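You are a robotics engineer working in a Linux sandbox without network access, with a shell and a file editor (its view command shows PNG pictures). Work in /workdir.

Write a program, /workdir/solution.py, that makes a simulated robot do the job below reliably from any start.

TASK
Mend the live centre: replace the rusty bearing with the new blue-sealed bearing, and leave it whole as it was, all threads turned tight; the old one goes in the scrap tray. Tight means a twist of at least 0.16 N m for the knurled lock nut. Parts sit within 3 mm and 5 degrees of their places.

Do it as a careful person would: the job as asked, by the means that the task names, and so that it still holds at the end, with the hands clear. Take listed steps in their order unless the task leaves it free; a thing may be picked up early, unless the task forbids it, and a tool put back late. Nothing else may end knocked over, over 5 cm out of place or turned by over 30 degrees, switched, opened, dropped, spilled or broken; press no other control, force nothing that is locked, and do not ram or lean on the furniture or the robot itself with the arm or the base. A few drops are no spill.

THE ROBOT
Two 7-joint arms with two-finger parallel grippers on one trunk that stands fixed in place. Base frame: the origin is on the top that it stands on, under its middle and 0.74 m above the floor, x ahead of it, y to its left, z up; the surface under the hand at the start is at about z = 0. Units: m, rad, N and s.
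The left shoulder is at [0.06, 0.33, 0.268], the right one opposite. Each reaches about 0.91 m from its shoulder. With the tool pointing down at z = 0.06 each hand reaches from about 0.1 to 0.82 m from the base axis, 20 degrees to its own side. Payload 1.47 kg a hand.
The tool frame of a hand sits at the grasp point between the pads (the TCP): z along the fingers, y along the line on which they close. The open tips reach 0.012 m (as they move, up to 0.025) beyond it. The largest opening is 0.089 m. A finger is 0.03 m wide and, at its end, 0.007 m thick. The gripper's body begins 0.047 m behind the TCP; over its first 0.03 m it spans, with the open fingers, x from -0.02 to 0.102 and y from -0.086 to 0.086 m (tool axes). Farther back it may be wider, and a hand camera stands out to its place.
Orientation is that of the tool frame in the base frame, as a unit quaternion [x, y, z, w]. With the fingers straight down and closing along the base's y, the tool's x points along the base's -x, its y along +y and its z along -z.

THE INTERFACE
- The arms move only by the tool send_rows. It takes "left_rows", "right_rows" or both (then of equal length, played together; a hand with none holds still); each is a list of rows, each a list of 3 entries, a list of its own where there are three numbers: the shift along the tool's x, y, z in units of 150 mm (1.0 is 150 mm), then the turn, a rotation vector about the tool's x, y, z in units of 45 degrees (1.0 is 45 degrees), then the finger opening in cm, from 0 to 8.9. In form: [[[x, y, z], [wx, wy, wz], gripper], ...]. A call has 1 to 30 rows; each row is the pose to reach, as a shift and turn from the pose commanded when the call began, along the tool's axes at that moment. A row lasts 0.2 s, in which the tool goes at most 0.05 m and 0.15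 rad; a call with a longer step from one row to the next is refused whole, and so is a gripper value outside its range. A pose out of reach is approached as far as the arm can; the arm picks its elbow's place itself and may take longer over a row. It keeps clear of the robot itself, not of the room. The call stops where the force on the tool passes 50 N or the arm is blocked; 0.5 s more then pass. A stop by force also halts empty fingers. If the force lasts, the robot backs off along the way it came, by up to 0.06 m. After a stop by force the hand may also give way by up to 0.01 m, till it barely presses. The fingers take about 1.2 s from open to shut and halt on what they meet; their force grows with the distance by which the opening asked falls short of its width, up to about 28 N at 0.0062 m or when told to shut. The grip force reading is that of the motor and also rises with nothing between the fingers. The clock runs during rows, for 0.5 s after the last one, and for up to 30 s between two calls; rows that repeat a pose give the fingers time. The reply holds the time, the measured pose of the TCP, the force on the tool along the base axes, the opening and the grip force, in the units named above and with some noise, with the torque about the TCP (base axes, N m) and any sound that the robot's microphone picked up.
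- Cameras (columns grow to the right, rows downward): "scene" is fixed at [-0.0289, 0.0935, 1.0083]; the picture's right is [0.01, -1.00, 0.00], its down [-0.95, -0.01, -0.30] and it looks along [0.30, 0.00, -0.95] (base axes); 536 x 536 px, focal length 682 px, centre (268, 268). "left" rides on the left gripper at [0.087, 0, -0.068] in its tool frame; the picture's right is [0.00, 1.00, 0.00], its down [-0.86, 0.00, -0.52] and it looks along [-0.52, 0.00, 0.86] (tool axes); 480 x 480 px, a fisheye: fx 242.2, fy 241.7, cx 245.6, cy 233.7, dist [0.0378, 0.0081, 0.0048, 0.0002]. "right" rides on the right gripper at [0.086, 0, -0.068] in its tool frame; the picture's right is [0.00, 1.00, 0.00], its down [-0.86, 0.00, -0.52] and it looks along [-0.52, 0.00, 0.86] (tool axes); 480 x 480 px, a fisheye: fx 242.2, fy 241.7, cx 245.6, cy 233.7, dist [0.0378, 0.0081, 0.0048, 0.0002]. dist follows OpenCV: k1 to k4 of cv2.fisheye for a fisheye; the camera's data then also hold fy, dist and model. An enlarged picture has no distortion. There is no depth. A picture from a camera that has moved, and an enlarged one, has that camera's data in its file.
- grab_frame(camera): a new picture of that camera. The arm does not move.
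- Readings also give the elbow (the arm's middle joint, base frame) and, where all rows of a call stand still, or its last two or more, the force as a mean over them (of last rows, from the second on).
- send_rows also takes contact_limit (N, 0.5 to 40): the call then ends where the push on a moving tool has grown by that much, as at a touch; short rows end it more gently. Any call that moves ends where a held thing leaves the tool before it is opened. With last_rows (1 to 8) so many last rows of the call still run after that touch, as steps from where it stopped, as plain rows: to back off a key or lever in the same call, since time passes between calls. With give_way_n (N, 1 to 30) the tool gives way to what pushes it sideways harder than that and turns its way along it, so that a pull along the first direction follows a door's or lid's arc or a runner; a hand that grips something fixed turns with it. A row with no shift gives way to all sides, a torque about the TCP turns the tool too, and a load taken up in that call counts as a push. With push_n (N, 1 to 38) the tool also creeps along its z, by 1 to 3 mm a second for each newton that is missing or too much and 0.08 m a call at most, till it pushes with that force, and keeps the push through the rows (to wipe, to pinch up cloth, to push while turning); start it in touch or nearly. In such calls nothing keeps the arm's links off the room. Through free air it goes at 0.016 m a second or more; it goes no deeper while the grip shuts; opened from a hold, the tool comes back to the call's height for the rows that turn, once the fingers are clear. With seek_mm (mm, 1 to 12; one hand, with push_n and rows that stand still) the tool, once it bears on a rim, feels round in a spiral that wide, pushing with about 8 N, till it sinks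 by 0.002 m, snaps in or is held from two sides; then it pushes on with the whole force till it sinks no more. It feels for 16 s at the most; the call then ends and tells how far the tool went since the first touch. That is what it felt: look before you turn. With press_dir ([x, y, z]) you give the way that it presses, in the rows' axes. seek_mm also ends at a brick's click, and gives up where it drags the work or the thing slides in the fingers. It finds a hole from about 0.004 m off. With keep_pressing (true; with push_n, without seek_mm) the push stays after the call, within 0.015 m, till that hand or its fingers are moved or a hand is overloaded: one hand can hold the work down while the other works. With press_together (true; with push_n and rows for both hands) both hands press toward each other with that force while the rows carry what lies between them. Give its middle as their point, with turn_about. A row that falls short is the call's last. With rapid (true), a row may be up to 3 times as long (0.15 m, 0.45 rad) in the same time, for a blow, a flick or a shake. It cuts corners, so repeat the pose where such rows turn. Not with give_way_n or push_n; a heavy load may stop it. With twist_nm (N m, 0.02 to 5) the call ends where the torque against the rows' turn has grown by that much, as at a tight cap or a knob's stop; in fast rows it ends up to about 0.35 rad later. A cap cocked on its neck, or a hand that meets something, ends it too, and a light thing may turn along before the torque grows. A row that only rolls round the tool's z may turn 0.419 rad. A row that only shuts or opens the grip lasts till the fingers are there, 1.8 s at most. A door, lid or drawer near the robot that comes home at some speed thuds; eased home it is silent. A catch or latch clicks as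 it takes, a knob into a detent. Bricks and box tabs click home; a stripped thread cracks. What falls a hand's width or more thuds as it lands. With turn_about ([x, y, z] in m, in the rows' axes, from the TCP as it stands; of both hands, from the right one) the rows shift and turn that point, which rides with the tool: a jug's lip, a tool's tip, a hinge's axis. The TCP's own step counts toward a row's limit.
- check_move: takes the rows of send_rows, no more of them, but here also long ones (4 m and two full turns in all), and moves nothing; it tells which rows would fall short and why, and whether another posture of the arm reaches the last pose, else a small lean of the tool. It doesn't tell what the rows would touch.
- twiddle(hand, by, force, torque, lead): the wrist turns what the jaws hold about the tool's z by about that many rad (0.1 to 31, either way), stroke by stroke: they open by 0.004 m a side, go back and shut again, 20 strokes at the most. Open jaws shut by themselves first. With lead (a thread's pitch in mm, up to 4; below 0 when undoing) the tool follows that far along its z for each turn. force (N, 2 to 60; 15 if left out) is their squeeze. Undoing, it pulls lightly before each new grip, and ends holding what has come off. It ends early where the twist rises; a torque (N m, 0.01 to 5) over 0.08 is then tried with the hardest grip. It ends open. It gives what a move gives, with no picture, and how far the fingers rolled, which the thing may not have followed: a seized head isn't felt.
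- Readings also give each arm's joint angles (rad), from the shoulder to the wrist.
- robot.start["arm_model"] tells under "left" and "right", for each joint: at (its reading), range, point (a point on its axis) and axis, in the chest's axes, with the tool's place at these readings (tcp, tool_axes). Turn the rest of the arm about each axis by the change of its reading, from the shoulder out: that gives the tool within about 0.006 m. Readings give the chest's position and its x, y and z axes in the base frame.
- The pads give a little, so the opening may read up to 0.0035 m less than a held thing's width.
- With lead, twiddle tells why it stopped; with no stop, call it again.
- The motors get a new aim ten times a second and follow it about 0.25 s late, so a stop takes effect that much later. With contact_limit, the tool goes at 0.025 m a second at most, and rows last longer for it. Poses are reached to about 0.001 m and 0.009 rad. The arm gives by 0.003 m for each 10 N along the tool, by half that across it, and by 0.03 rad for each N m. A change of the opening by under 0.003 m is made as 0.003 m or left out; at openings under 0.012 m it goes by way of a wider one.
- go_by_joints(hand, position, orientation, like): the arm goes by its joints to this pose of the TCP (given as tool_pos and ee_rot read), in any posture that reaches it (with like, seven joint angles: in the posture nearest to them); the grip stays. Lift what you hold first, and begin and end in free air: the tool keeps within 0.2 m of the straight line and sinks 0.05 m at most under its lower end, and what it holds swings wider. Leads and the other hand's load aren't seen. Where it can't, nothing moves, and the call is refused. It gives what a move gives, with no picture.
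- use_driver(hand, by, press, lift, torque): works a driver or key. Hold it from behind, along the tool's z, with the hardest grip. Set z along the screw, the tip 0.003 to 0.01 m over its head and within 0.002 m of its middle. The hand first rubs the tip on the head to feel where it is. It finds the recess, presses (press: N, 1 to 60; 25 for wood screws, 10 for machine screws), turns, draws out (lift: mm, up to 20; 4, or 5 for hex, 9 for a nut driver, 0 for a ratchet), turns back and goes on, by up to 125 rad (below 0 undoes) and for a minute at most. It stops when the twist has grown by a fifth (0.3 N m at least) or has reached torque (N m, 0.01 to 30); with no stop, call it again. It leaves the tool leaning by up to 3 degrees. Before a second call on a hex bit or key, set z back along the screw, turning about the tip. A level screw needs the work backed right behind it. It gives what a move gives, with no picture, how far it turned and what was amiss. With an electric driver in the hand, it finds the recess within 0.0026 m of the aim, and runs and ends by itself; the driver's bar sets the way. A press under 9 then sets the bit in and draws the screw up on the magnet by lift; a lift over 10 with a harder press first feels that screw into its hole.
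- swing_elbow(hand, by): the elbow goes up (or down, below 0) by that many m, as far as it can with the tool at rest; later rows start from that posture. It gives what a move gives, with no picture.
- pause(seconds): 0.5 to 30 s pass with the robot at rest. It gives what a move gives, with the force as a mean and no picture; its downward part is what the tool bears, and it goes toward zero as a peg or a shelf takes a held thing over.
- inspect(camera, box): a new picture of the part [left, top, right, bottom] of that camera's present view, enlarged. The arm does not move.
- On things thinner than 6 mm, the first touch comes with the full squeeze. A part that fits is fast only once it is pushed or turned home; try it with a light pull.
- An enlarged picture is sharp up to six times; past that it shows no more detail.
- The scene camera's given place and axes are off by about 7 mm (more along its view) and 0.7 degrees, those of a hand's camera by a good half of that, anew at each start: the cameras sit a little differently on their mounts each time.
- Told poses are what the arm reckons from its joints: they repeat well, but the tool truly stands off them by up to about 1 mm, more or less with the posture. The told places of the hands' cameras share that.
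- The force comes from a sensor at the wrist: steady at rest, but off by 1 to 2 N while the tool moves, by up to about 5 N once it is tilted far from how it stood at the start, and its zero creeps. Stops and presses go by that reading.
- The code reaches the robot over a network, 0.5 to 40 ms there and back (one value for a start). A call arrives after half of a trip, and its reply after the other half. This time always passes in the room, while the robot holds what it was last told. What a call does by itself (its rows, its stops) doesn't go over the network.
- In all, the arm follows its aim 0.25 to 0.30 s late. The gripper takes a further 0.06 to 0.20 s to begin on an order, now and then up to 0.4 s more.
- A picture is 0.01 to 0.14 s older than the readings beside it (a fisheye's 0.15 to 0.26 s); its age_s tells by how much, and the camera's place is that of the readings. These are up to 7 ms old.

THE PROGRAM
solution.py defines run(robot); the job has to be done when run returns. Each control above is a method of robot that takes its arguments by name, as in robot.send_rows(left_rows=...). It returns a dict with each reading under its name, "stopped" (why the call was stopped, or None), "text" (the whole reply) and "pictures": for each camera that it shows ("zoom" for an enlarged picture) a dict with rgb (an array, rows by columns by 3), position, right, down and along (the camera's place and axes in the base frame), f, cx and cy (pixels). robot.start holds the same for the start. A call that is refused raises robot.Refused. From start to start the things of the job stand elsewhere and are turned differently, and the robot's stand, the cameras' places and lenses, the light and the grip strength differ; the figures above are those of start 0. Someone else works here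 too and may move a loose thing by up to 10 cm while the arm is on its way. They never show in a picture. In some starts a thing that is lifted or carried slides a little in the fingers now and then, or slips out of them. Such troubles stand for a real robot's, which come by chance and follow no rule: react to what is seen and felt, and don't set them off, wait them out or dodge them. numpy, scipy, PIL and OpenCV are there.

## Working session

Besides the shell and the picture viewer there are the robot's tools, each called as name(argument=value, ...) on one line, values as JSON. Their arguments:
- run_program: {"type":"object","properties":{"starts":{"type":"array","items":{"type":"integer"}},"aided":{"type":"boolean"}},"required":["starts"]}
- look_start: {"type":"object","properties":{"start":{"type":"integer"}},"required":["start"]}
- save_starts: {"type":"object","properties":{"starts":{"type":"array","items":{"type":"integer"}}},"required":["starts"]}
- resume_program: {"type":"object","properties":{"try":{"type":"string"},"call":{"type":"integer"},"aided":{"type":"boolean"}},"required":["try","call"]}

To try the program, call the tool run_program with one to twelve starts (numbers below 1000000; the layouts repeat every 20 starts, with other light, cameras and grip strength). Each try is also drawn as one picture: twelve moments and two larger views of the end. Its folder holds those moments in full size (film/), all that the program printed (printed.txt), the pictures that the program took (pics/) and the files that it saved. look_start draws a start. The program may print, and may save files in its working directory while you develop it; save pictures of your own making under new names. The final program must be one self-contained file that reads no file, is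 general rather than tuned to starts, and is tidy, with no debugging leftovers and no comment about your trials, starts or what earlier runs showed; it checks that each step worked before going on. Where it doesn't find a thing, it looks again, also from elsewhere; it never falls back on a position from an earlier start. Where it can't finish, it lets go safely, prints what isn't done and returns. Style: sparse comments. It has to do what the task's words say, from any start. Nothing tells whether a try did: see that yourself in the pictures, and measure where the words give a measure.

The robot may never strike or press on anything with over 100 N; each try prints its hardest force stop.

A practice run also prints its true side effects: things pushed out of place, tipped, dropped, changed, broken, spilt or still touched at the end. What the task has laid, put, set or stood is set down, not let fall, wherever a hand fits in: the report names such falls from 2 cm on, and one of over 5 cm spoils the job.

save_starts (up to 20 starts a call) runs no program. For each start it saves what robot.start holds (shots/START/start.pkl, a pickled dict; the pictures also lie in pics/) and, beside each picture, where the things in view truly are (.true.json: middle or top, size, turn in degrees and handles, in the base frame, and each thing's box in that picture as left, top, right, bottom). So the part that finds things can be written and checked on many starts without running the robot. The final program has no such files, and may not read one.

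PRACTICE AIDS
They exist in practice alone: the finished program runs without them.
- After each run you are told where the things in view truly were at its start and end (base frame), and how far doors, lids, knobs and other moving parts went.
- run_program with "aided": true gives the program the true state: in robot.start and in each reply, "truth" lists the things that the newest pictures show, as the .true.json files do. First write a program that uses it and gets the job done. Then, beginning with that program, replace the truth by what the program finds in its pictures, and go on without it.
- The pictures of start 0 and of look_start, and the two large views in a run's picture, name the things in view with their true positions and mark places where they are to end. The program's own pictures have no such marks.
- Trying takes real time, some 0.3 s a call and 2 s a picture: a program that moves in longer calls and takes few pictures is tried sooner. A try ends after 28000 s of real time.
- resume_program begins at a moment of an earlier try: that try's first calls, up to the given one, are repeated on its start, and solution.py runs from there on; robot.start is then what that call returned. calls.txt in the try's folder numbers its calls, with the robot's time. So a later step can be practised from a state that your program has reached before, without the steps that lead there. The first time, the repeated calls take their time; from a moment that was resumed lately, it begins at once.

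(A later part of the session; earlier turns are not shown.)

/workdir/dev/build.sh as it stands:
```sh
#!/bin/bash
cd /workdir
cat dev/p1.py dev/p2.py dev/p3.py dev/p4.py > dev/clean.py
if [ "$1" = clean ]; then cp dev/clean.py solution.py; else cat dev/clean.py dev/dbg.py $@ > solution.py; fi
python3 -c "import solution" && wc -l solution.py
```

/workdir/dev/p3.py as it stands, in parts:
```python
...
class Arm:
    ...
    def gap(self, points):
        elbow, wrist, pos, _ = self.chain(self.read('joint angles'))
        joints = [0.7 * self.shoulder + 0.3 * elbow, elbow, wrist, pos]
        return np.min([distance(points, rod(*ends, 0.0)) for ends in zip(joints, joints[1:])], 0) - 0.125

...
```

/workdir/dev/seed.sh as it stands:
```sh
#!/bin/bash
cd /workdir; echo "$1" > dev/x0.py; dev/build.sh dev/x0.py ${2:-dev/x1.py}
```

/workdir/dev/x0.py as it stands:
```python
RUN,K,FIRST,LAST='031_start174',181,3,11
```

```bash
cd /workdir; head -150 runs/032_start174/log.txt | cut -c1-210
```

```text
>> put_by red bearing t=294 #181
>> pull_off red bearing t=294 #181
      #182 294.7 send1 p=[-0.0291, 0.1655, 0.1399] yaw=22 tilt=0.1 F=[0.3, 0.4, 0.0] Tz=0.010 w=0.0512  
      REFUSED go_by_joints it found no way there; nothing moved
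      #183 295.6 send1 p=[-0.0297, 0.1657, 0.1494] yaw=22 tilt=0.1 F=[0.2, 0.3, 0.2] Tz=0.010 w=0.0512  
      #184 296.3 send1 p=[-0.0298, 0.1658, 0.1494] yaw=22 tilt=0.1 F=[0.2, 0.3, 0.1] Tz=0.020 w=0.0512  
      #185 297.0 send1 p=[-0.0298, 0.1658, 0.1506] yaw=22 tilt=0.1 F=[0.6, 0.1, 0.0] Tz=0.010 w=0.0512  
      #186 297.8 send1 p=[-0.0298, 0.1658, 0.1505] yaw=22 tilt=0.1 F=[0.4, 0.3, 0.1] Tz=0.010 w=0.0512  
      REFUSED go_by_joints it found no way there; nothing moved
      #187 298.5 send1 p=[-0.0298, 0.1658, 0.1505] yaw=22 tilt=0.1 F=[0.4, 0.1, 0.2] Tz=0.010 w=0.0512  
      #188 299.3 send2 p=[-0.0299, 0.1658, 0.1505] yaw=22 tilt=0.1 F=[0.4, 0.2, 0.2] Tz=0.010 w=0.0512  
      REFUSED go_by_joints it found no way there; nothing moved
      #189 300.1 send1 p=[-0.0298, 0.1658, 0.1505] yaw=22 tilt=0.1 F=[0.4, 0.1, 0.0] Tz=0.010 w=0.0512  
      #190 300.8 send1 p=[-0.0299, 0.1658, 0.1505] yaw=22 tilt=0.1 F=[0.4, 0.2, -0.1] Tz=0.020 w=0.0512  
      #191 301.5 send1 p=[-0.0298, 0.1658, 0.1505] yaw=22 tilt=0.1 F=[0.4, 0.2, 0.1] Tz=0.010 w=0.0512  
      REFUSED go_by_joints it found no way there; nothing moved
      #192 302.3 send1 p=[-0.0298, 0.1658, 0.1505] yaw=22 tilt=0.1 F=[0.5, 0.2, 0.2] Tz=0.010 w=0.0512  
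      #193 303.1 send1 p=[-0.0298, 0.1658, 0.1505] yaw=22 tilt=0.1 F=[0.3, 0.3, -0.1] Tz=0.010 w=0.0512  
      #194 303.8 send1 p=[-0.0298, 0.1658, 0.1505] yaw=22 tilt=0.1 F=[0.4, 0.1, 0.3] Tz=0.010 w=0.0512  
      REFUSED go_by_joints it found no way there; nothing moved
      #195 304.6 send1 p=[-0.0299, 0.1658, 0.1505] yaw=22 tilt=0.1 F=[0.5, 0.1, 0.1] Tz=0.020 w=0.0512  
      #196 305.4 send1 p=[-0.0298, 0.1658, 0.1505] yaw=22 tilt=0.1 F=[0.6, 0.0, -0.1] Tz=0.010 w=0.0512  
      #197 306.1 send1 p=[-0.0299, 0.1658, 0.1505] yaw=22 tilt=0.1 F=[0.3, -0.1, 0.1] Tz=0.010 w=0.0512  
      REFUSED go_by_joints it found no way there; nothing moved
      #198 306.9 send1 p=[-0.0298, 0.1658, 0.1505] yaw=22 tilt=0.1 F=[0.6, 0.0, 0.1] Tz=0.010 w=0.0512  
      #199 307.6 send1 p=[-0.0298, 0.1658, 0.1505] yaw=22 tilt=0.1 F=[0.4, 0.1, 0.1] Tz=0.010 w=0.0512  
      #200 308.4 send1 p=[-0.0299, 0.1658, 0.1505] yaw=22 tilt=0.1 F=[0.3, 0.0, 0.1] Tz=0.010 w=0.0512  
      REFUSED go_by_joints it found no way there; nothing moved
      #201 309.2 send1 p=[-0.0298, 0.1658, 0.1505] yaw=22 tilt=0.1 F=[0.4, 0.1, 0.2] Tz=0.010 w=0.0512  
      #202 309.9 send1 p=[-0.0299, 0.1658, 0.1505] yaw=22 tilt=0.1 F=[0.4, 0.0, 0.1] Tz=0.010 w=0.0512  
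      #203 310.6 send1 p=[-0.0299, 0.1658, 0.1505] yaw=22 tilt=0.1 F=[0.2, 0.1, 0.2] Tz=0.020 w=0.0512  
      REFUSED go_by_joints it found no way there; nothing moved
      #204 311.4 send1 p=[-0.0298, 0.1658, 0.1505] yaw=22 tilt=0.1 F=[0.4, 0.2, 0.2] Tz=0.010 w=0.0512  
      #205 312.2 send1 p=[-0.0299, 0.1658, 0.1505] yaw=22 tilt=0.1 F=[0.5, 0.1, -0.1] Tz=0.010 w=0.0512  
      #206 312.9 send1 p=[-0.0298, 0.1658, 0.1505] yaw=22 tilt=0.1 F=[0.6, 0.1, 0.1] Tz=0.010 w=0.0512  
      REFUSED go_by_joints it found no way there; nothing moved
      #207 313.7 send1 p=[-0.0299, 0.1658, 0.1505] yaw=22 tilt=0.1 F=[0.3, 0.1, 0.0] Tz=0.010 w=0.0512  
      #208 314.4 send1 p=[-0.0298, 0.1658, 0.1505] yaw=22 tilt=0.1 F=[0.6, 0.1, 0.1] Tz=0.010 w=0.0512  
      #209 315.2 send1 p=[-0.0298, 0.1658, 0.1505] yaw=22 tilt=0.1 F=[0.5, 0.1, 0.1] Tz=0.010 w=0.0512  
Trying again: the hand cannot get there.
>> recover red bearing t=315 #209
      #210 316.3 send1 p=[-0.0299, 0.1658, 0.1505] yaw=22 tilt=0.1 F=[0.5, 0.2, 0.0] Tz=0.010 w=0.0245  
      REFUSED go_by_joints it found no way there; nothing moved
      #211 317.1 send1 p=[-0.0299, 0.1658, 0.1505] yaw=22 tilt=0.1 F=[0.7, 0.1, 0.1] Tz=0.010 w=0.0245  
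      #212 317.9 send1 p=[-0.0299, 0.1658, 0.1505] yaw=22 tilt=0.1 F=[0.7, 0.2, 0.0] Tz=0.010 w=0.0245  
      #213 318.6 send1 p=[-0.0299, 0.1658, 0.1505] yaw=22 tilt=0.1 F=[0.6, 0.2, 0.1] Tz=0.010 w=0.0245  
      REFUSED go_by_joints it found no way there; nothing moved
      #214 319.4 send1 p=[-0.0299, 0.1658, 0.1505] yaw=22 tilt=0.1 F=[0.5, 0.0, 0.1] Tz=0.000 w=0.0245  
      #215 320.1 send1 p=[-0.0299, 0.1658, 0.1505] yaw=22 tilt=0.1 F=[0.5, 0.1, 0.0] Tz=0.010 w=0.0245  
      #216 320.9 send1 p=[-0.0299, 0.1658, 0.1505] yaw=22 tilt=0.1 F=[0.5, 0.1, 0.2] Tz=0.010 w=0.0245  
      REFUSED go_by_joints it found no way there; nothing moved
      #217 321.6 send1 p=[-0.0298, 0.1645, 0.1532] yaw=22 tilt=0.0 F=[0.4, 0.2, 0.0] Tz=0.010 w=0.0245  
      #218 322.4 send1 p=[-0.0298, 0.1644, 0.1544] yaw=22 tilt=0.1 F=[0.6, 0.4, 0.2] Tz=0.010 w=0.0245  
      #219 323.1 send1 p=[-0.0298, 0.1644, 0.1543] yaw=22 tilt=0.1 F=[0.7, 0.2, 0.1] Tz=0.010 w=0.0245  
      #220 323.8 send1 p=[-0.0298, 0.1644, 0.1543] yaw=22 tilt=0.1 F=[0.7, 0.4, 0.1] Tz=0.010 w=0.0245  
      #221 324.6 send1 p=[-0.0298, 0.1644, 0.1543] yaw=22 tilt=0.1 F=[0.6, 0.3, 0.2] Tz=0.010 w=0.0245  
      #222 325.3 send1 p=[-0.0298, 0.1644, 0.1543] yaw=22 tilt=0.1 F=[0.6, 0.5, -0.2] Tz=0.010 w=0.0245  
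      #223 330.1 go_b p=[0.1414, -0.057, 0.1699] yaw=-158 tilt=0.1 F=[0.4, 0.5, 0.4] Tz=0.010 w=0.0245  
      #224 330.9 go_b p=[0.1416, -0.0564, 0.1486] yaw=-158 tilt=0.2 F=[0.5, 0.1, 0.1] Tz=0.010 w=0.0245  
   hover right [ 0.1416 -0.0565  0.1485] strain 1.02 q [ 1.283 -0.548 -0.002  2.784 -0.003  0.908 -2.25 ]
      #226 335.1 send18 p=[0.1419, -0.0561, 0.1022] yaw=-158 tilt=0.1 F=[0.4, 0.4, 0.8] Tz=0.010 w=0.0245 {'contact_limit': 5} stopped in row 18 (right hand): the force on the tool change
      #227 336.4 send4 p=[0.1417, -0.0566, 0.1482] yaw=-158 tilt=0.3 F=[0.2, 0.1, 0.3] Tz=0.000 w=0.0245  
   felt red bearing True 0.2 mm over its seat
>> put_by red bearing t=336 #227
>> pull_off red bearing t=336 #227
      #228 337.8 send1 p=[0.1417, -0.0566, 0.148] yaw=-158 tilt=0.1 F=[0.3, 0.3, 0.2] Tz=0.000 w=0.0512  
      #229 338.9 go_b p=[0.1415, -0.0567, 0.2497] yaw=-158 tilt=0.3 F=[0.2, 0.1, -0.1] Tz=0.000 w=0.0512  
      #230 345.3 go_b p=[0.142, -0.0566, 0.2496] yaw=-90 tilt=0.1 F=[0.2, 0.4, 0.0] Tz=0.010 w=0.0512  
      #231 346.5 go_b p=[0.1419, -0.0568, 0.1376] yaw=-90 tilt=0.2 F=[0.7, 0.4, 0.0] Tz=0.010 w=0.0512  
   hover right [ 0.1416 -0.0565  0.1379] strain 0.76 q [ 1.218 -0.525  0.065  2.801  0.042  0.867  2.82 ]
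      #233 350.2 send16 p=[0.1417, -0.0563, 0.0916] yaw=-90 tilt=0.1 F=[0.3, 0.1, 0.4] Tz=0.010 w=0.0512 {'contact_limit': 5} 
      #234 351.8 send2 p=[0.1417, -0.0563, 0.0917] yaw=-90 tilt=0.1 F=[0.4, 0.2, 0.7] Tz=0.010 w=0.0348  
      #235 354.3 send10 p=[0.1417, -0.0561, 0.1377] yaw=-90 tilt=0.1 F=[0.4, 0.5, -0.2] Tz=0.010 w=0.0348  
>> park red bearing t=354 #235
      #236 356.6 go_b p=[0.1415, -0.0562, 0.2497] yaw=-90 tilt=0.1 F=[0.5, 0.4, -0.6] Tz=0.010 w=0.0348  
      #237 359.7 go_b p=[0.306, -0.4546, 0.2497] yaw=-68 tilt=0.1 F=[0.5, 0.2, -0.4] Tz=0.010 w=0.0348  
      #238 360.9 go_b p=[0.3064, -0.4536, 0.1381] yaw=-68 tilt=0.1 F=[0.6, 0.3, -0.3] Tz=0.020 w=0.0348  
   hover right [ 0.3062 -0.4537  0.1379] strain 0.00 q [-0.464 -0.572 -0.002  2.833  0.     0.878  0.717]
   PEEK  red bearing true-expected (tool axes, mm) [ 0.2  0.5 -0.3] tilt 0 z [0.112, 0.123] @361
      #241 362.3 send3 p=[0.3064, -0.4538, 0.0512] yaw=-68 tilt=0.1 F=[0.0, 0.3, -0.2] Tz=0.010 w=0.0348  
      #242 365.1 send11 p=[0.3062, -0.4537, 0.0259] yaw=-68 tilt=0.1 F=[0.1, 0.2, 1.0] Tz=0.010 w=0.0348 {'contact_limit': 4} stopped in row 11 (right hand): the force on the tool change
      #243 366.4 send2 p=[0.3062, -0.4537, 0.0258] yaw=-68 tilt=0.1 F=[0.2, -0.1, 0.3] Tz=0.010 w=0.0488  
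      #244 368.5 send8 p=[0.3058, -0.4533, 0.1385] yaw=-68 tilt=0.1 F=[0.3, 0.1, 0.3] Tz=0.020 w=0.0488  
>> put_by spacer t=368 #244
>> pull_off spacer t=368 #244
      #245 369.8 send1 p=[0.3061, -0.4536, 0.1377] yaw=-68 tilt=0.1 F=[-0.1, -0.1, 0.2] Tz=0.000 w=0.0460  
      #246 371.0 go_b p=[0.3061, -0.4532, 0.2505] yaw=-68 tilt=0.5 F=[0.3, 0.1, 0.4] Tz=0.000 w=0.0460  
      #247 374.1 go_b p=[0.1416, -0.0563, 0.2498] yaw=-90 tilt=0.2 F=[0.1, 0.2, 0.5] Tz=0.010 w=0.0460  
      #248 375.3 go_b p=[0.142, -0.0566, 0.1411] yaw=-90 tilt=0.2 F=[0.2, 0.3, 0.5] Tz=0.010 w=0.0460  
   hover right [ 0.1416 -0.0565  0.141 ] strain 0.61 q [ 1.222 -0.531  0.061  2.794  0.04   0.88   2.817]
      #250 376.0 send1 p=[0.142, -0.0564, 0.1224] yaw=-90 tilt=0.0 F=[0.2, 0.1, 0.5] Tz=0.010 w=0.0460  
      #251 379.6 send15 p=[0.1419, -0.0564, 0.0768] yaw=-90 tilt=0.0 F=[0.3, 0.1, 0.6] Tz=0.010 w=0.0460 {'contact_limit': 5} 
      #252 381.1 send2 p=[0.1419, -0.0564, 0.0769] yaw=-90 tilt=0.0 F=[0.4, 0.2, 1.0] Tz=0.010 w=0.0300  
      #253 384.2 send13 p=[0.1416, -0.0565, 0.1409] yaw=-90 tilt=0.0 F=[-0.3, 0.3, -0.2] Tz=0.010 w=0.0300  
>> park spacer t=384 #253
      #254 386.5 go_b p=[0.1423, -0.0558, 0.2505] yaw=-90 tilt=0.0 F=[0.1, 0.3, 0.1] Tz=0.010 w=0.0300  
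      #255 389.9 go_b p=[0.0258, 0.0945, 0.2499] yaw=68 tilt=0.1 F=[0.6, 0.3, -0.1] Tz=0.020 w=0.0300  
      #256 390.9 go_b p=[0.026, 0.0944, 0.1404] yaw=67 tilt=0.1 F=[0.2, 0.2, -0.2] Tz=0.020 w=0.0300  
   hover right [0.026  0.0943 0.141 ] strain 0.01 q [ 1.564 -0.023  0.087  2.337  0.002  0.829  0.473]
   PEEK  spacer true-expected (tool axes, mm) [ 0.6 -0.3 -0.6] tilt 0 z [0.112, 0.13] @391
      #259 392.4 send3 p=[0.0262, 0.0948, 0.054] yaw=67 tilt=0.0 F=[0.3, 0.2, 0.1] Tz=0.020 w=0.0300  
      #260 395.3 send11 p=[0.0261, 0.095, 0.0285] yaw=67 tilt=0.0 F=[0.4, 0.4, 0.8] Tz=0.010 w=0.0300 {'contact_limit': 4} stopped in row 11 (right hand): the force on the tool change
      #261 396.6 send2 p=[0.0259, 0.0939, 0.0287] yaw=67 tilt=0.0 F=[0.3, 0.0, 0.3] Tz=0.020 w=0.0440  
      #262 398.8 send8 p=[0.0261, 0.0936, 0.1411] yaw=67 tilt=0.0 F=[0.2, -0.1, 0.2] Tz=0.000 w=0.0440  
>> scrap rusty bearing t=399 #262
>> pull_off rusty bearing t=399 #262
      #263 399.9 send1 p=[0.026, 0.0941, 0.1411] yaw=67 tilt=0.0 F=[0.3, 0.1, 0.0] Tz=0.010 w=0.0580  
      #264 401.1 go_b p=[0.0262, 0.0944, 0.251] yaw=67 tilt=0.3 F=[0.4, -0.1, 0.5] Tz=0.010 w=0.0580  
      #265 404.4 go_b p=[0.1422, -0.0565, 0.2503] yaw=-90 tilt=0.2 F=[0.2, 0.4, 0.4] Tz=0.000 w=0.0580  
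      #266 405.6 go_b p=[0.1417, -0.0569, 0.1372] yaw=-90 tilt=0.0 F=[0.2, -0.1, 0.2] Tz=0.010 w=0.0580  
   hover right [ 0.1416 -0.0565  0.1373] strain 0.29 q [ 1.222 -0.527  0.061  2.803  0.04   0.864  2.82 ]
      #268 406.3 send1 p=[0.1418, -0.0568, 0.1142] yaw=-90 tilt=0.0 F=[0.1, 0.3, 0.3] Tz=0.010 w=0.0580  
      #269 410.5 send18 p=[0.1417, -0.0561, 0.0612] yaw=-90 tilt=0.2 F=[0.4, -0.1, 0.4] Tz=0.020 w=0.0580 {'contact_limit': 5} 
      #270 412.0 send2 p=[0.1417, -0.0562, 0.0613] yaw=-90 tilt=0.2 F=[0.5, -0.1, 0.8] Tz=0.020 w=0.0420  
      #271 415.8 send16 p=[0.1418, -0.0562, 0.1378] yaw=-90 tilt=0.2 F=[0.4, 0.0, -0.2] Tz=0.000 w=0.0420  
      #272 417.0 go_b p=[0.1423, -0.0562, 0.2498] yaw=-90 tilt=0.2 F=[0.1, 0.4, -0.6] Tz=0.010 w=0.0420  
      #273 418.9 go_b p=[0.3505, -0.2679, 0.2499] yaw=-135 tilt=0.1 F=[0.3, 0.8, -0.5] Tz=0.000 w=0.0420  
      #274 420.0 go_b p=[0.3513, -0.268, 0.1416] yaw=-135 tilt=0.1 F=[0.4, 0.1, -0.3] Tz=0.030 w=0.0420  
   hover right [ 0.3506 -0.2677  0.1413] strain 0.00 q [ 0.199 -0.48   0.01   2.758  0.009  0.864  2.557]
   PEEK  rusty bearing true-expected (tool axes, mm) [ 0.9  0.9 -0.7] tilt 0 z [0.116, 0.129] @420
   score scrap tray ['0.90', '0.55', '0.51']
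   score scrap tray ['0.90', '0.55', '0.49']
   share 0.79
   confirm scrap tray True est [ 0.3539 -0.2684  0.    ] true [0.354, -0.269, 0.014] tilt 0 z [0.0, 0.028] @420 err [-0.1  0.6  0. ]
      #279 421.4 send1 p=[0.3542, -0.2683, 0.1411] yaw=-135 tilt=0.1 F=[0.2, 0.7, -0.5] Tz=0.010 w=0.0420  
   hover right [ 0.3539 -0.2684  0.1413] strain 0.00 q [ 0.195 -0.466  0.009  2.751  0.009  0.859  2.555]
   PEEK  rusty bearing true-expected (tool axes, mm) [ 1.4  0.3 -0.2] tilt 0 z [0.116, 0.128] @421
      #282 422.9 send3 p=[0.3543, -0.2681, 0.0541] yaw=-135 tilt=0.1 F=[0.7, 0.5, -0.9] Tz=0.010 w=0.0420  
      #283 425.5 send10 p=[0.3538, -0.2684, 0.0291] yaw=-135 tilt=0.1 F=[0.2, 0.0, 1.0] Tz=0.020 w=0.0420 {'contact_limit': 4} stopped in row 10 (right hand): the force on the tool change
      #284 426.8 send2 p=[0.3537, -0.2684, 0.0291] yaw=-135 tilt=0.1 F=[0.3, 0.4, 0.5] Tz=0.010 w=0.0560  
      #285 428.9 send8 p=[0.3539, -0.2687, 0.1369] yaw=-135 tilt=0.1 F=[0.7, 0.0, 0.2] Tz=0.000 w=0.0560  
   score scrap tray ['1.00', '0.63', '0.58', '0.53']
   score scrap tray ['0.97', '0.63', '0.58', '0.52']
   share 0.90
   confirm scrap tray True est [ 0.3543 -0.2684  0.    ] true [0.354, -0.269, 0.014] tilt 0 z [0.0, 0.028] @429 err [0.3 0.6 0. ]
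>> fit_on blue bearing t=429 #287
>> pick_up blue bearing t=429 #287
      #288 430.6 send1 p=[0.354, -0.2687, 0.1369] yaw=-135 tilt=0.1 F=[0.7, 0.1, 0.1] Tz=0.000 w=0.0600  
      #289 432.4 go_b p=[0.3539, -0.2685, 0.3303] yaw=-135 tilt=0.1 F=[0.2, 0.0, 0.4] Tz=0.010 w=0.0600  
      #290 435.1 go_b p=[0.0375, 0.1451, 0.3305] yaw=45 tilt=0.3 F=[0.4, -0.2, 0.6] Tz=0.020 w=0.0600  
      #291 436.6 go_b p=[0.0374, 0.1449, 0.1371] yaw=45 tilt=0.1 F=[0.7, -0.1, 0.5] Tz=0.020 w=0.0600  
   hover right [0.0375 0.145  0.1373] strain 0.00 q [ 1.471  0.136  0.15   2.155 -0.026  0.855  0.852]
   score blue bearing ['1.00']
   score blue bearing ['1.00', '0.20']
   share 0.50
   confirm blue bearing True est [0.0445 0.1407 0.    ] true [0.044, 0.141, 0.006] tilt 0 z [0.0, 0.012] @437 err [ 0.5 -0.3  0. ]
      #295 438.1 go_b p=[0.0447, 0.141, 0.1376] yaw=45 tilt=0.1 F=[0.2, 0.2, 0.2] Tz=0.010 w=0.0600  
   hover right [0.0445 0.1407 0.1373] strain 0.00 q [ 1.459  0.122  0.145  2.173 -0.023  0.85   0.834]
      #297 439.1 send2 p=[0.0449, 0.141, 0.0789] yaw=45 tilt=0.2 F=[0.6, 0.6, 0.8] Tz=0.020 w=0.0600  
      #298 443.2 send18 p=[0.0442, 0.1408, 0.0252] yaw=45 tilt=0.2 F=[0.0, 0.0, 0.3] Tz=0.010 w=0.0600 {'contact_limit': 5} 
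```

View /workdir/runs/032_start174/film.png

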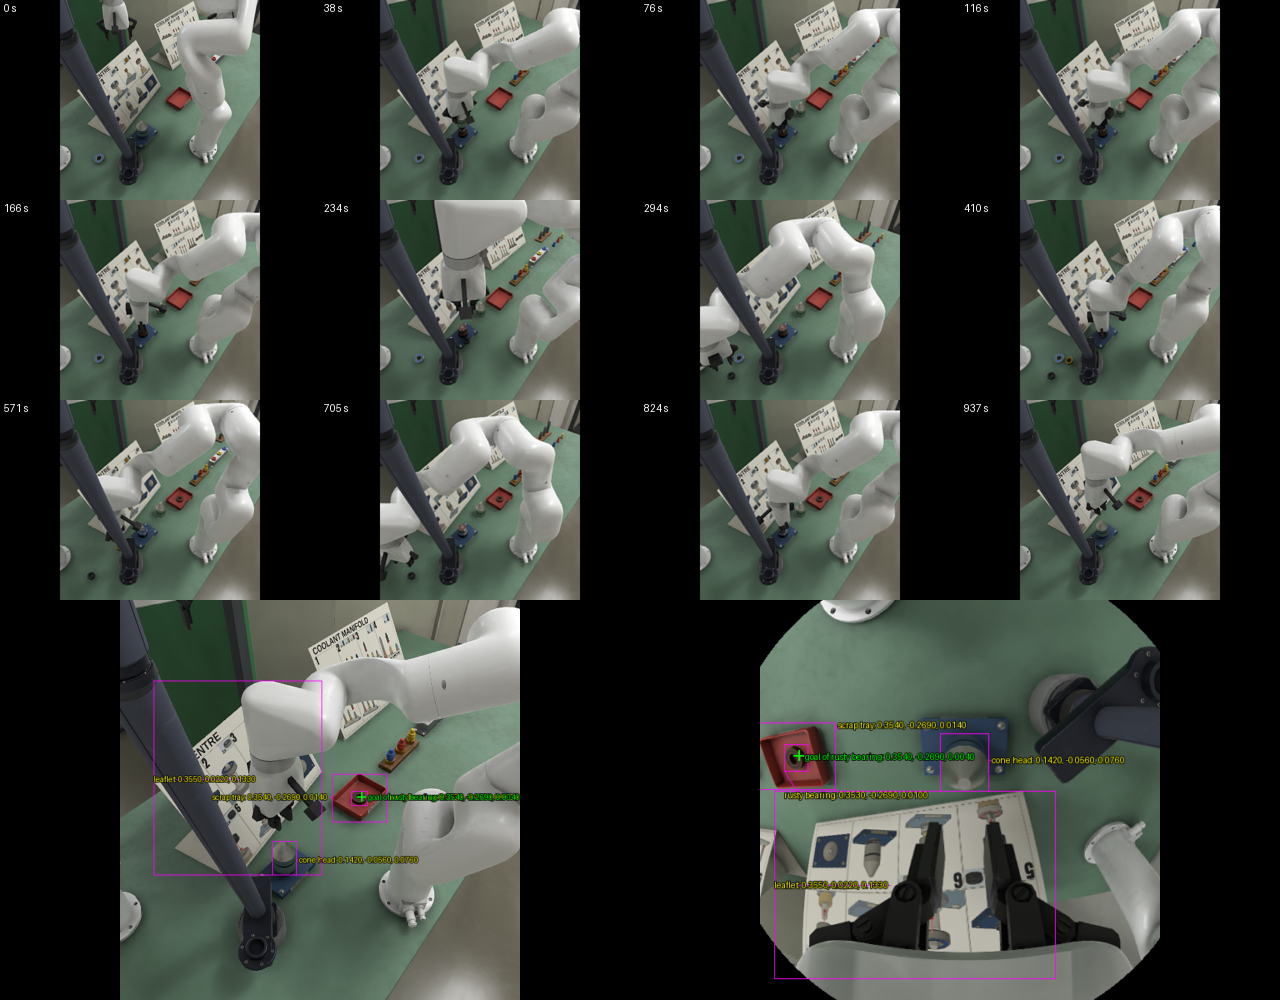

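```bash
cd /workdir; sed -i 's/0.7 \* self.shoulder + 0.3 \* elbow/0.9 * self.shoulder + 0.1 * elbow/' dev/p3.py; dev/seed.sh "PDROP={'cone':0.45,'nut':0.6}" dev/x5.py
```

```text
1471 solution.py
```

run_program(starts=[132,138,125,194,141,144,147,148], aided=true)

```text
start 132: the program ran to its end; ended at 1152 s after 776 calls; force stops 0; side effects: none; picture: runs/033_start132/film.png
truly, at the start (base frame, m): blue-sealed bearing middle [0.186, 0.07, 0.006], turned 159.0 degrees; cone head middle [0.21, -0.09, 0.076], turned -90.0 degrees; centre scrap top [0.21, -0.39, 0.004], turned -90.0 degrees; leaflet middle [0.474, -0.064, 0.133], turned -106.0 degrees; blue valve middle [0.22, -0.56, 0.038], turned -90.0 degrees; red valve middle [0.22, -0.62, 0.038], turned -90.0 degrees; scrap tray middle [0.21, -0.39, 0.014], turned -90.0 degrees; valve block middle [0.22, -0.62, 0.008], turned -90.0 degrees; yellow valve middle [0.22, -0.68, 0.038], turned -90.0 degrees; leaflet middle [0.489, -0.78, 0.133], turned -90.0 degrees
truly, at the end (base frame, m): blue-sealed bearing middle [0.21, -0.09, 0.042], turned 137.0 degrees; cone head middle [0.21, -0.09, 0.076], turned 83.0 degrees; rusty bearing middle [0.209, -0.39, 0.01], turned 89.0 degrees; centre scrap top [0.21, -0.39, 0.004], turned -90.0 degrees; leaflet middle [0.558, -0.089, 0.133], turned -91.0 degrees; scrap tray middle [0.21, -0.39, 0.014], turned -90.0 degrees
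The test lets the lock nut fall at 0 of 6 [ 0.226 -0.05   0.14 ]
Trying again: the lock nut has slipped out.
The hunt ends: lock nut at [0.282 0.103 0.006] tilt 0 true ([0.282, 0.103, 0.007], 0)
The test lets the spacer fall at 9 of 11 [ 0.209 -0.089  0.141]
Trying again: the spacer has slipped out.
The hunt ends: spacer at [0.064 0.019 0.015] tilt 90 true ([0.065, 0.019, 0.015], 90)
The test lets the red bearing fall at 10 of 11 [ 0.209 -0.089  0.138]
Trying again: the red bearing has slipped out.
The hunt ends: red bearing at [ 0.188 -0.05   0.02 ] tilt 0 true ([0.189, -0.051, 0.02], 0)
The test lets the red bearing fall at 7 of 8 [0.125 0.114 0.138]
Trying again: the red bearing has slipped out.
The hunt ends: red bearing at [0.133 0.113 0.006] tilt 0 true ([0.134, 0.112, 0.006], 180)
The lock nut has taken 0.34 N m.
Trying again: the cone head has slipped out.
The hunt ends: cone head at [0.154 0.227 0.027] tilt 120 true ([0.159, 0.225, 0.027], 120)
Trying again: the cone head was not felt to land.
Trying again: the cone head was not felt to land.
Trying again: the cone head was not felt to land.
The test lets the cone head fall at 2 of 5 [0.305 0.071 0.088]
Trying again: the cone head has slipped out.
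The hunt ends: cone head at [0.314 0.062 0.044] tilt 0 true ([0.315, 0.062, 0.044], 0)
The live centre is mended.

start 138: the program ran to its end; ended at 1190 s after 842 calls; force stops 0; side effects: none; picture: runs/033_start138/film.png
truly, at the start (base frame, m): blue-sealed bearing middle [0.23, 0.402, 0.006], turned 118.0 degrees; cone head middle [0.26, 0.16, 0.076], turned -90.0 degrees; centre scrap top [0.26, -0.14, 0.004], turned -90.0 degrees; leaflet middle [0.516, 0.045, 0.133], turned -89.0 degrees; scrap tray middle [0.26, -0.14, 0.014], turned -90.0 degrees
truly, at the end (base frame, m): blue-sealed bearing middle [0.26, 0.16, 0.042], turned 29.0 degrees; brass spacer middle [0.26, 0.16, 0.057], turned -22.0 degrees; red-sealed bearing middle [0.26, 0.16, 0.072], turned 113.0 degrees; cone head middle [0.26, 0.16, 0.076], turned -175.0 degrees; knurled lock nut middle [0.26, 0.16, 0.084], turned 133.0 degrees; rusty bearing middle [0.259, -0.14, 0.01], turned 147.0 degrees; centre scrap top [0.26, -0.14, 0.004], turned -90.0 degrees; leaflet middle [0.516, 0.045, 0.133], turned -89.0 degrees; scrap tray middle [0.26, -0.14, 0.014], turned -90.0 degrees
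The test lets the red bearing fall at 6 of 7 [0.163 0.033 0.138]
Trying again: the red bearing has slipped out.
The hunt ends: red bearing at [0.147 0.048 0.006] tilt 0 true ([0.148, 0.048, 0.006], 0)
The test lets the rusty bearing fall at 7 of 12 [ 0.26  -0.061  0.2  ]
Trying again: the rusty bearing has slipped out.
The hunt ends: rusty bearing at [ 0.27  -0.046  0.006] tilt 0 true ([0.27, -0.048, 0.006], 0)
The test lets the spacer fall at 9 of 13 [0.242 0.116 0.141]
Trying again: the spacer has slipped out.
The hunt ends: spacer at [ 0.232 -0.038  0.009] tilt 0 true ([0.233, -0.038, 0.009], 180)
The test lets the spacer fall at 0 of 5 [ 0.273 -0.03   0.141]
Trying again: the spacer has slipped out.
The hunt ends: spacer at [ 0.271 -0.042  0.009] tilt 0 true ([0.272, -0.043, 0.009], 0)
The test lets the red bearing fall at 0 of 7 [0.19  0.069 0.138]
Trying again: the red bearing has slipped out.
The hunt ends: red bearing at [0.165 0.023 0.006] tilt 0 true ([0.167, 0.023, 0.006], 180)
The test lets the lock nut fall at 0 of 6 [0.271 0.074 0.14 ]
Trying again: the lock nut has slipped out.
The hunt ends: lock nut at [0.312 0.048 0.006] tilt 0 true ([0.312, 0.047, 0.007], 0)
The test lets the lock nut fall at 4 of 5 [0.259 0.16  0.14 ]
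Trying again: the lock nut has slipped out.
The hunt ends: lock nut at [0.268 0.118 0.02 ] tilt 0 true ([0.269, 0.117, 0.021], 0)
The lock nut has taken 0.37 N m.
The test lets the cone head fall at 1 of 11 [0.329 0.329 0.162]
Trying again: the cone head has slipped out.
The hunt ends: cone head at [0.364 0.35  0.044] tilt 0 true ([0.365, 0.349, 0.044], 0)
The live centre is mended.

start 125: the program ran to its end; ended at 1042 s after 737 calls; force stops 0; side effects: none; picture: runs/033_start125/film.png
truly, at the start (base frame, m): blue-sealed bearing middle [0.102, 0.205, 0.006], turned 125.0 degrees; cone head middle [0.21, 0.01, 0.076], turned -90.0 degrees; centre scrap top [0.21, -0.29, 0.004], turned -90.0 degrees; leaflet middle [0.508, 0.06, 0.133], turned -85.0 degrees; scrap tray middle [0.21, -0.29, 0.014], turned -90.0 degrees; blue valve middle [0.22, -0.46, 0.038], turned -90.0 degrees
truly, at the end (base frame, m): blue-sealed bearing middle [0.21, 0.01, 0.042], turned 142.0 degrees; cone head middle [0.21, 0.01, 0.076], turned -90.0 degrees; rusty bearing middle [0.211, -0.289, 0.01], turned -112.0 degrees; centre scrap top [0.21, -0.29, 0.004], turned -90.0 degrees; leaflet middle [0.508, 0.06, 0.133], turned -85.0 degrees; scrap tray middle [0.21, -0.29, 0.014], turned -90.0 degrees
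The test lets the red bearing fall at 2 of 7 [0.138 0.065 0.138]
Trying again: the red bearing has slipped out.
The hunt ends: red bearing at [0.151 0.063 0.006] tilt 0 true ([0.15, 0.064, 0.006], 0)
The test lets the red bearing fall at 0 of 3 [0.122 0.08  0.138]
Trying again: the red bearing has slipped out.
The hunt ends: red bearing at [0.13  0.074 0.006] tilt 0 true ([0.129, 0.075, 0.006], 0)
The test lets the spacer fall at 9 of 9 [ 0.344 -0.165  0.141]
Trying again: the spacer has slipped out.
The hunt ends: spacer at [ 0.349 -0.17   0.009] tilt 0 true ([0.349, -0.169, 0.009], 0)
The test lets the blue bearing fall at 0 of 15 [0.164 0.129 0.132]
Trying again: the blue bearing has slipped out.
The hunt ends: blue bearing at [0.136 0.164 0.006] tilt 0 true ([0.135, 0.166, 0.006], 0)
The test lets the lock nut fall at 1 of 6 [ 0.236 -0.051  0.14 ]
Trying again: the lock nut has slipped out.
The hunt ends: lock nut at [ 0.24  -0.12   0.006] tilt 0 true ([0.24, -0.12, 0.007], 180)
The test lets the lock nut fall at 1 of 6 [ 0.225 -0.056  0.14 ]
Trying again: the lock nut has slipped out.
The hunt ends: lock nut at [ 0.244 -0.087  0.006] tilt 0 true ([0.243, -0.086, 0.007], 180)
Trying again: the lock nut slides over the thread, so it may be upside down.
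The lock nut has taken 0.40 N m.
The live centre is mended.

start 194: the program ran to its end; ended at 1527 s after 1143 calls; force stops 0; side effects: centre scrap was pushed out of place; centre spacer was dropped, not set down; centre nut was dropped, not set down; centre head was dropped, not set down; picture: runs/033_start194/film.png
truly, at the start (base frame, m): blue-sealed bearing middle [0.044, 0.141, 0.006], turned 24.0 degrees; cone head middle [0.141, -0.057, 0.076], turned -45.0 degrees; centre scrap top [0.354, -0.269, 0.004], turned -45.0 degrees; leaflet middle [0.355, 0.022, 0.133], turned -35.0 degrees; blue valve middle [0.481, -0.382, 0.038], turned -45.0 degrees; red valve middle [0.523, -0.424, 0.038], turned -45.0 degrees; scrap tray middle [0.354, -0.269, 0.014], turned -45.0 degrees; valve block middle [0.523, -0.424, 0.008], turned -45.0 degrees; yellow valve middle [0.566, -0.466, 0.038], turned -45.0 degrees
truly, at the end (base frame, m): cone head middle [0.142, -0.056, 0.076], turned -158.0 degrees; rusty bearing middle [0.389, -0.202, 0.01], turned -68.0 degrees; centre scrap top [0.39, -0.2, 0.004], turned -15.0 degrees; leaflet middle [0.356, 0.024, 0.133], turned -34.0 degrees; scrap tray middle [0.39, -0.2, 0.014], turned -15.0 degrees
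e test lets the cone head fall at 2 of 18 [ 0.178 -0.144  0.25 ]
Trying again: the cone head has slipped out.
The hunt ends: cone head at [ 0.325 -0.185  0.026] tilt 90 true ([0.327, -0.188, 0.026], 90)
The test lets the cone head fall at 4 of 4 [ 0.313 -0.26   0.073]
The test lets the lock nut fall at 6 of 18 [ 0.214 -0.233  0.42 ]
Trying again: the lock nut has slipped out.
The hunt ends: lock nut at [ 0.253 -0.232  0.006] tilt 0 true ([0.252, -0.233, 0.007], 180)
The test lets the red bearing fall at 17 of 17 [ 0.384 -0.373  0.33 ]
Trying again: the red bearing has slipped out.
The hunt ends: red bearing at [ 0.422 -0.394  0.006] tilt 0 true ([0.421, -0.395, 0.006], 0)
The test lets the spacer fall at 2 of 6 [ 0.061 -0.089  0.2  ]
Trying again: the spacer has slipped out.
The hunt ends: spacer at [ 0.073 -0.084  0.009] tilt 0 true ([0.075, -0.084, 0.009], 0)
The hunt ends: scrap tray at [ 0.388 -0.201  0.014] tilt 0 true ([0.39, -0.2, 0.014], 0)
The test lets the spacer fall at 12 of 24 [ 0.189 -0.12   0.33 ]
Trying again: the spacer has slipped out.
The hunt ends: spacer at [ 0.197 -0.162  0.015] tilt 90 true ([0.195, -0.161, 0.015], 90)
Trying again: the fingers met something on the way to the spacer.
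The hunt ends: spacer at [ 0.197 -0.163  0.015] tilt 90 true ([0.195, -0.164, 0.015], 90)
Trying again: the fingers met something on the way to the spacer.
The hunt ends: spacer at [ 0.197 -0.164  0.015] tilt 90 true ([0.195, -0.164, 0.015], 90)
Trying again: the fingers met something on the way to the spacer.
The hunt ends: spacer at [ 0.196 -0.163  0.015] tilt 90 true ([0.195, -0.164, 0.015], 90)
Trying again: the fingers met something on the way to the spacer.
The hunt ends: spacer at [ 0.196 -0.163  0.015] tilt 90 true ([0.195, -0.164, 0.015], 90)
Trying again: the fingers met something on the way to the spacer.
The hunt ends: spacer at [ 0.196 -0.163  0.015] tilt 90 true ([0.195, -0.164, 0.015], 90)
The test lets the red bearing fall at 4 of 4 [ 0.355 -0.333  0.138]
Trying again: the red bearing has slipped out.
The hunt ends: red bearing at [ 0.348 -0.325  0.006] tilt 0 true ([0.347, -0.326, 0.006], 0)
The test lets the lock nut fall at 6 of 18 [ 0.232 -0.277  0.14 ]
Trying again: the lock nut has slipped out.
The hunt ends: lock nut at [ 0.253 -0.273  0.015] tilt 90 true ([0.252, -0.273, 0.015], 90)
The lock nut has taken 0.38 N m.
The hunt ends: cone head at [ 0.181 -0.218  0.044] tilt 0 true ([0.18, -0.219, 0.044], 0)
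The live centre is mended.

start 141: the program ran to its end; ended at 1521 s after 1036 calls; force stops 0; side effects: none; picture: runs/033_start141/film.png
truly, at the start (base frame, m): blue-sealed bearing middle [0.122, 0.196, 0.006], turned -32.0 degrees; cone head middle [0.26, 0.16, 0.076], turned -90.0 degrees; centre scrap top [0.26, -0.14, 0.004], turned -90.0 degrees; leaflet middle [0.501, 0.111, 0.133], turned -85.0 degrees; scrap tray middle [0.26, -0.14, 0.014], turned -90.0 degrees
truly, at the end (base frame, m): blue-sealed bearing middle [0.26, 0.16, 0.042], turned 30.0 degrees; cone head middle [0.259, 0.16, 0.076], turned 146.0 degrees; rusty bearing middle [0.261, -0.14, 0.01], turned -10.0 degrees; centre scrap top [0.26, -0.14, 0.004], turned -90.0 degrees; leaflet middle [0.501, 0.111, 0.133], turned -85.0 degrees; scrap tray middle [0.26, -0.14, 0.014], turned -90.0 degrees
The test lets the cone head fall at 2 of 7 [0.188 0.104 0.162]
Trying again: the cone head has slipped out.
The hunt ends: cone head at [ 0.097 -0.005  0.026] tilt 90 true ([0.094, -0.005, 0.026], 90)
The test lets the cone head fall at 4 of 4 [0.2   0.063 0.141]
Trying again: the cone head has slipped out.
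The hunt ends: cone head at [0.225 0.006 0.027] tilt 120 true ([0.224, 0.01, 0.027], 120)
The test lets the lock nut fall at 4 of 6 [0.277 0.031 0.14 ]
Trying again: the lock nut has slipped out.
The hunt ends: lock nut at [0.275 0.043 0.006] tilt 0 true ([0.274, 0.042, 0.007], 0)
The test lets the spacer fall at 1 of 5 [0.205 0.137 0.141]
Trying again: the spacer has slipped out.
The hunt ends: spacer at [0.225 0.141 0.023] tilt 0 true ([0.224, 0.14, 0.023], 0)
The hunt ends: spacer at [0.225 0.141 0.023] tilt 0 true ([0.224, 0.14, 0.023], 0)
The test lets the rusty bearing fall at 0 of 12 [0.261 0.11  0.138]
Trying again: the rusty bearing has slipped out.
The hunt ends: rusty bearing at [0.163 0.1   0.021] tilt 90 true ([0.163, 0.099, 0.021], 90)
The test lets the rusty bearing fall at 5 of 5 [0.232 0.243 0.17 ]
Trying again: the rusty bearing has slipped out.
The hunt ends: rusty bearing at [0.25  0.246 0.021] tilt 90 true ([0.251, 0.246, 0.021], 90)
Trying again: the fingers met something on the way to the rusty bearing.
The hunt ends: rusty bearing at [0.251 0.246 0.021] tilt 90 true ([0.251, 0.246, 0.021], 90)
Trying again: the fingers met something on the way to the rusty bearing.
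The hunt ends: rusty bearing at [0.317 0.267 0.021] tilt 90 true ([0.317, 0.266, 0.021], 90)
The test lets the blue bearing fall at 1 of 17 [0.184 0.119 0.138]
Trying again: the blue bearing has slipped out.
The hunt ends: blue bearing at [0.168 0.106 0.022] tilt 32 true ([0.168, 0.108, 0.017], 40)
The test lets the spacer fall at 1 of 4 [0.239 0.152 0.141]
Trying again: the spacer has slipped out.
The hunt ends: spacer at [0.22  0.144 0.023] tilt 0 true ([0.219, 0.144, 0.023], 0)
The lock nut has taken 0.45 N m.
The live centre is mended.

start 144: the program ran to its end; ended at 1274 s after 873 calls; force stops 0; side effects: centre bearing old was dropped, not set down; picture: runs/033_start144/film.png
truly, at the start (base frame, m): blue-sealed bearing middle [0.187, 0.207, 0.006], turned 82.0 degrees; cone head middle [0.26, 0.16, 0.076], turned -90.0 degrees; centre scrap top [0.26, -0.14, 0.004], turned -90.0 degrees; leaflet middle [0.547, 0.143, 0.133], turned -83.0 degrees; scrap tray middle [0.26, -0.14, 0.014], turned -90.0 degrees
truly, at the end (base frame, m): blue-sealed bearing middle [0.26, 0.16, 0.042], turned 80.0 degrees; brass spacer middle [0.26, 0.16, 0.057], turned -90.0 degrees; red-sealed bearing middle [0.26, 0.16, 0.072], turned 167.0 degrees; cone head middle [0.173, 0.317, 0.027], turned 100.0 degrees; knurled lock nut middle [0.26, 0.16, 0.084], turned 102.0 degrees; rusty bearing middle [0.259, -0.14, 0.01], turned -10.0 degrees; centre scrap top [0.26, -0.14, 0.004], turned -90.0 degrees; leaflet middle [0.547, 0.143, 0.133], turned -83.0 degrees
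The test lets the lock nut fall at 6 of 6 [0.277 0.031 0.14 ]
Trying again: the lock nut has slipped out.
The hunt ends: lock nut at [0.253 0.046 0.006] tilt 0 true ([0.253, 0.046, 0.007], 0)
The test lets the rusty bearing fall at 11 of 12 [ 0.264 -0.135  0.141]
Trying again: the rusty bearing has slipped out.
The hunt ends: rusty bearing at [ 0.261 -0.136  0.01 ] tilt 0 true ([0.261, -0.136, 0.01], 0)
The test lets the red bearing fall at 3 of 7 [0.277 0.118 0.138]
Trying again: the red bearing has slipped out.
The hunt ends: red bearing at [0.293 0.047 0.006] tilt 0 true ([0.293, 0.047, 0.006], 180)
The test lets the lock nut fall at 4 of 6 [0.26 0.16 0.14]
Trying again: the lock nut has slipped out.
The hunt ends: lock nut at [0.264 0.127 0.029] tilt 90 true ([0.265, 0.12, 0.029], 90)
Trying again: the lock nut slides over the thread, so it may be upside down.
The lock nut has taken 0.38 N m.
Trying again: the cone head has slipped out.
The hunt ends: cone head at [0.172 0.319 0.027] tilt 120 true ([0.173, 0.317, 0.027], 120)
Trying again: the hand cannot get there.
The hunt ends: cone head at [0.171 0.32  0.027] tilt 120 true ([0.173, 0.317, 0.027], 120)
Trying again: the hand cannot get there.
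The hunt ends: cone head at [0.172 0.319 0.027] tilt 120 true ([0.173, 0.317, 0.027], 120)
Trying again: the hand cannot get there.
The hunt ends: cone head at [0.172 0.32  0.027] tilt 120 true ([0.173, 0.317, 0.027], 120)
Trying again: the hand cannot get there.
The hunt ends: cone head at [0.172 0.32  0.027] tilt 120 true ([0.173, 0.317, 0.027], 120)
Trying again: the hand cannot get there.
The hunt ends: cone head at [0.173 0.318 0.027] tilt 120 true ([0.173, 0.317, 0.027], 120)
Trying again: the hand cannot get there.
The hunt ends: cone head at [0.172 0.32  0.027] tilt 120 true ([0.173, 0.317, 0.027], 120)
Trying again: the hand cannot get there.
The hunt ends: cone head at [0.171 0.32  0.027] tilt 120 true ([0.173, 0.317, 0.027], 120)
Trying again: the hand cannot get there.
The hunt ends: cone head at [0.172 0.32  0.027] tilt 120 true ([0.173, 0.317, 0.027], 120)
Trying again: the hand cannot get there.
The hunt ends: cone head at [0.172 0.319 0.027] tilt 120 true ([0.173, 0.317, 0.027], 120)
Trying again: the hand cannot get there.
The hunt ends: cone head at [0.172 0.319 0.027] tilt 120 true ([0.173, 0.317, 0.027], 120)
Trying again: the hand cannot get there.
Giving up: the cone head could not be handled. Not done: fit the cone head.

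start 147: the program ran to its end; ended at 1006 s after 693 calls; force stops 0; side effects: centre bearing old was dropped, not set down; picture: runs/033_start147/film.png
truly, at the start (base frame, m): blue-sealed bearing middle [0.038, 0.796, 0.006], turned -71.0 degrees; cone head middle [0.21, 0.51, 0.076], turned -90.0 degrees; centre scrap top [0.21, 0.21, 0.004], turned -90.0 degrees; blue valve middle [0.22, 0.04, 0.038], turned -90.0 degrees; red valve middle [0.22, -0.02, 0.038], turned -90.0 degrees; yellow valve middle [0.22, -0.08, 0.038], turned -90.0 degrees; valve block middle [0.22, -0.02, 0.008], turned -90.0 degrees; leaflet middle [0.489, -0.18, 0.133], turned -90.0 degrees; scrap tray middle [0.21, 0.21, 0.014], turned -90.0 degrees
truly, at the end (base frame, m): blue-sealed bearing middle [0.21, 0.51, 0.042], turned -71.0 degrees; brass spacer middle [0.21, 0.51, 0.057], turned 134.0 degrees; red-sealed bearing middle [0.21, 0.51, 0.072], turned -69.0 degrees; cone head middle [0.21, 0.511, 0.076], turned -135.0 degrees; knurled lock nut middle [0.21, 0.51, 0.084], turned -66.0 degrees; rusty bearing middle [0.208, 0.207, 0.01], turned 101.0 degrees; centre scrap top [0.208, 0.207, 0.004], turned -88.0 degrees; leaflet middle [0.444, 0.559, 0.133], turned -98.0 degrees; scrap tray middle [0.208, 0.207, 0.014], turned -88.0 degrees; leaflet middle [0.489, -0.18, 0.133], turned -90.0 degrees
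The test lets the red bearing fall at 7 of 11 [0.237 0.713 0.138]
Trying again: the red bearing has slipped out.
The hunt ends: red bearing at [0.236 0.698 0.006] tilt 0 true ([0.236, 0.697, 0.006], 0)
The test lets the spacer fall at 2 of 13 [0.198 0.605 0.141]
Trying again: the spacer has slipped out.
The hunt ends: spacer at [0.197 0.613 0.009] tilt 0 true ([0.197, 0.612, 0.009], 180)
The test lets the rusty bearing fall at 10 of 13 [0.241 0.213 0.33 ]
Trying again: the rusty bearing has slipped out.
The hunt ends: rusty bearing at [0.185 0.222 0.025] tilt 90 true ([0.186, 0.22, 0.025], 90)
The test lets the rusty bearing fall at 2 of 4 [0.332 0.224 0.151]
Trying again: the rusty bearing has slipped out.
The hunt ends: rusty bearing at [0.259 0.066 0.012] tilt 29 true ([0.258, 0.064, 0.014], 153)
The test lets the spacer fall at 10 of 13 [0.207 0.534 0.141]
Trying again: the spacer has slipped out.
The hunt ends: spacer at [0.204 0.557 0.023] tilt 0 true ([0.205, 0.556, 0.023], 180)
The test lets the lock nut fall at 6 of 6 [0.21 0.51 0.14]
Trying again: the lock nut has slipped out.
The test lets the lock nut fall at 4 of 6 [0.26 0.63 0.14]
Trying again: the lock nut has slipped out.
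The hunt ends: lock nut at [0.282 0.638 0.006] tilt 0 true ([0.283, 0.637, 0.007], 0)
The lock nut has taken 0.44 N m.
The live centre is mended.

start 148: the program ran to its end; ended at 655 s after 583 calls; force stops 0; side effects: none; picture: runs/033_start148/film.png
truly, at the start (base frame, m): blue-sealed bearing middle [0.163, 0.048, 0.006], turned -150.0 degrees; cone head middle [0.21, -0.09, 0.076], turned -90.0 degrees; centre scrap top [0.21, -0.39, 0.004], turned -90.0 degrees; leaflet middle [0.475, -0.079, 0.133], turned -106.0 degrees; blue valve middle [0.22, -0.56, 0.038], turned -90.0 degrees; scrap tray middle [0.21, -0.39, 0.014], turned -90.0 degrees; red valve middle [0.22, -0.62, 0.038], turned -90.0 degrees; valve block middle [0.22, -0.62, 0.008], turned -90.0 degrees; yellow valve middle [0.22, -0.68, 0.038], turned -90.0 degrees
truly, at the end (base frame, m): blue-sealed bearing middle [0.163, 0.048, 0.006], turned -150.0 degrees; brass spacer middle [0.27, -0.194, 0.009], turned 118.0 degrees; red-sealed bearing middle [0.081, -0.107, 0.006], turned -136.0 degrees; cone head middle [0.353, 0.251, 0.044], turned -45.0 degrees; knurled lock nut middle [0.308, 0.036, 0.007], turned -99.0 degrees; rusty bearing middle [0.473, 0.251, 0.006], turned 49.0 degrees; centre scrap top [0.214, -0.391, 0.004], turned -90.0 degrees; leaflet middle [0.475, -0.079, 0.133], turned -106.0 degrees
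The test lets the lock nut fall at 4 of 6 [0.26 0.03 0.14]
Trying again: the lock nut has slipped out.
The hunt ends: lock nut at [ 0.257 -0.011  0.006] tilt 0 true ([0.259, -0.011, 0.007], 180)
The test lets the lock nut fall at 2 of 3 [0.308 0.037 0.14 ]
Trying again: the lock nut has slipped out.
The hunt ends: lock nut at [ 0.313 -0.044  0.006] tilt 0 true ([0.314, -0.043, 0.007], 0)
The test lets the spacer fall at 2 of 6 [ 0.222 -0.176  0.141]
Trying again: the spacer has slipped out.
The hunt ends: spacer at [ 0.231 -0.319  0.009] tilt 0 true ([0.233, -0.317, 0.015], 90)
The hunt ends: spacer at [ 0.231 -0.318  0.009] tilt 0 true ([0.233, -0.317, 0.015], 90)
Trying again: the fingers have not closed on the spacer as they should.
The hunt ends: spacer at [ 0.236 -0.317  0.015] tilt 90 true ([0.238, -0.317, 0.015], 90)
Trying again: the hand cannot get there.
Trying again: the hand cannot get there.
Trying again: the hand cannot get there.
The test lets the rusty bearing fall at 0 of 2 [ 0.196 -0.332  0.137]
Trying again: the rusty bearing has slipped out.
The hunt ends: rusty bearing at [ 0.251 -0.229  0.006] tilt 0 true ([0.253, -0.229, 0.006], 180)
Trying again: the hand cannot get there.
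The test lets the rusty bearing fall at 2 of 2 [ 0.196 -0.332  0.137]
Trying again: the hand cannot get there.
Trying again: the hand cannot get there.
Trying again: the hand cannot get there.
Trying again: the hand cannot get there.
Trying again: the hand cannot get there.
Trying again: the hand cannot get there.
Trying again: the hand cannot get there.
Giving up: the rusty bearing could not be handled. Not done: put the rusty bearing in the scrap tray; fit the blue bearing; fit the spacer; fit the re
```

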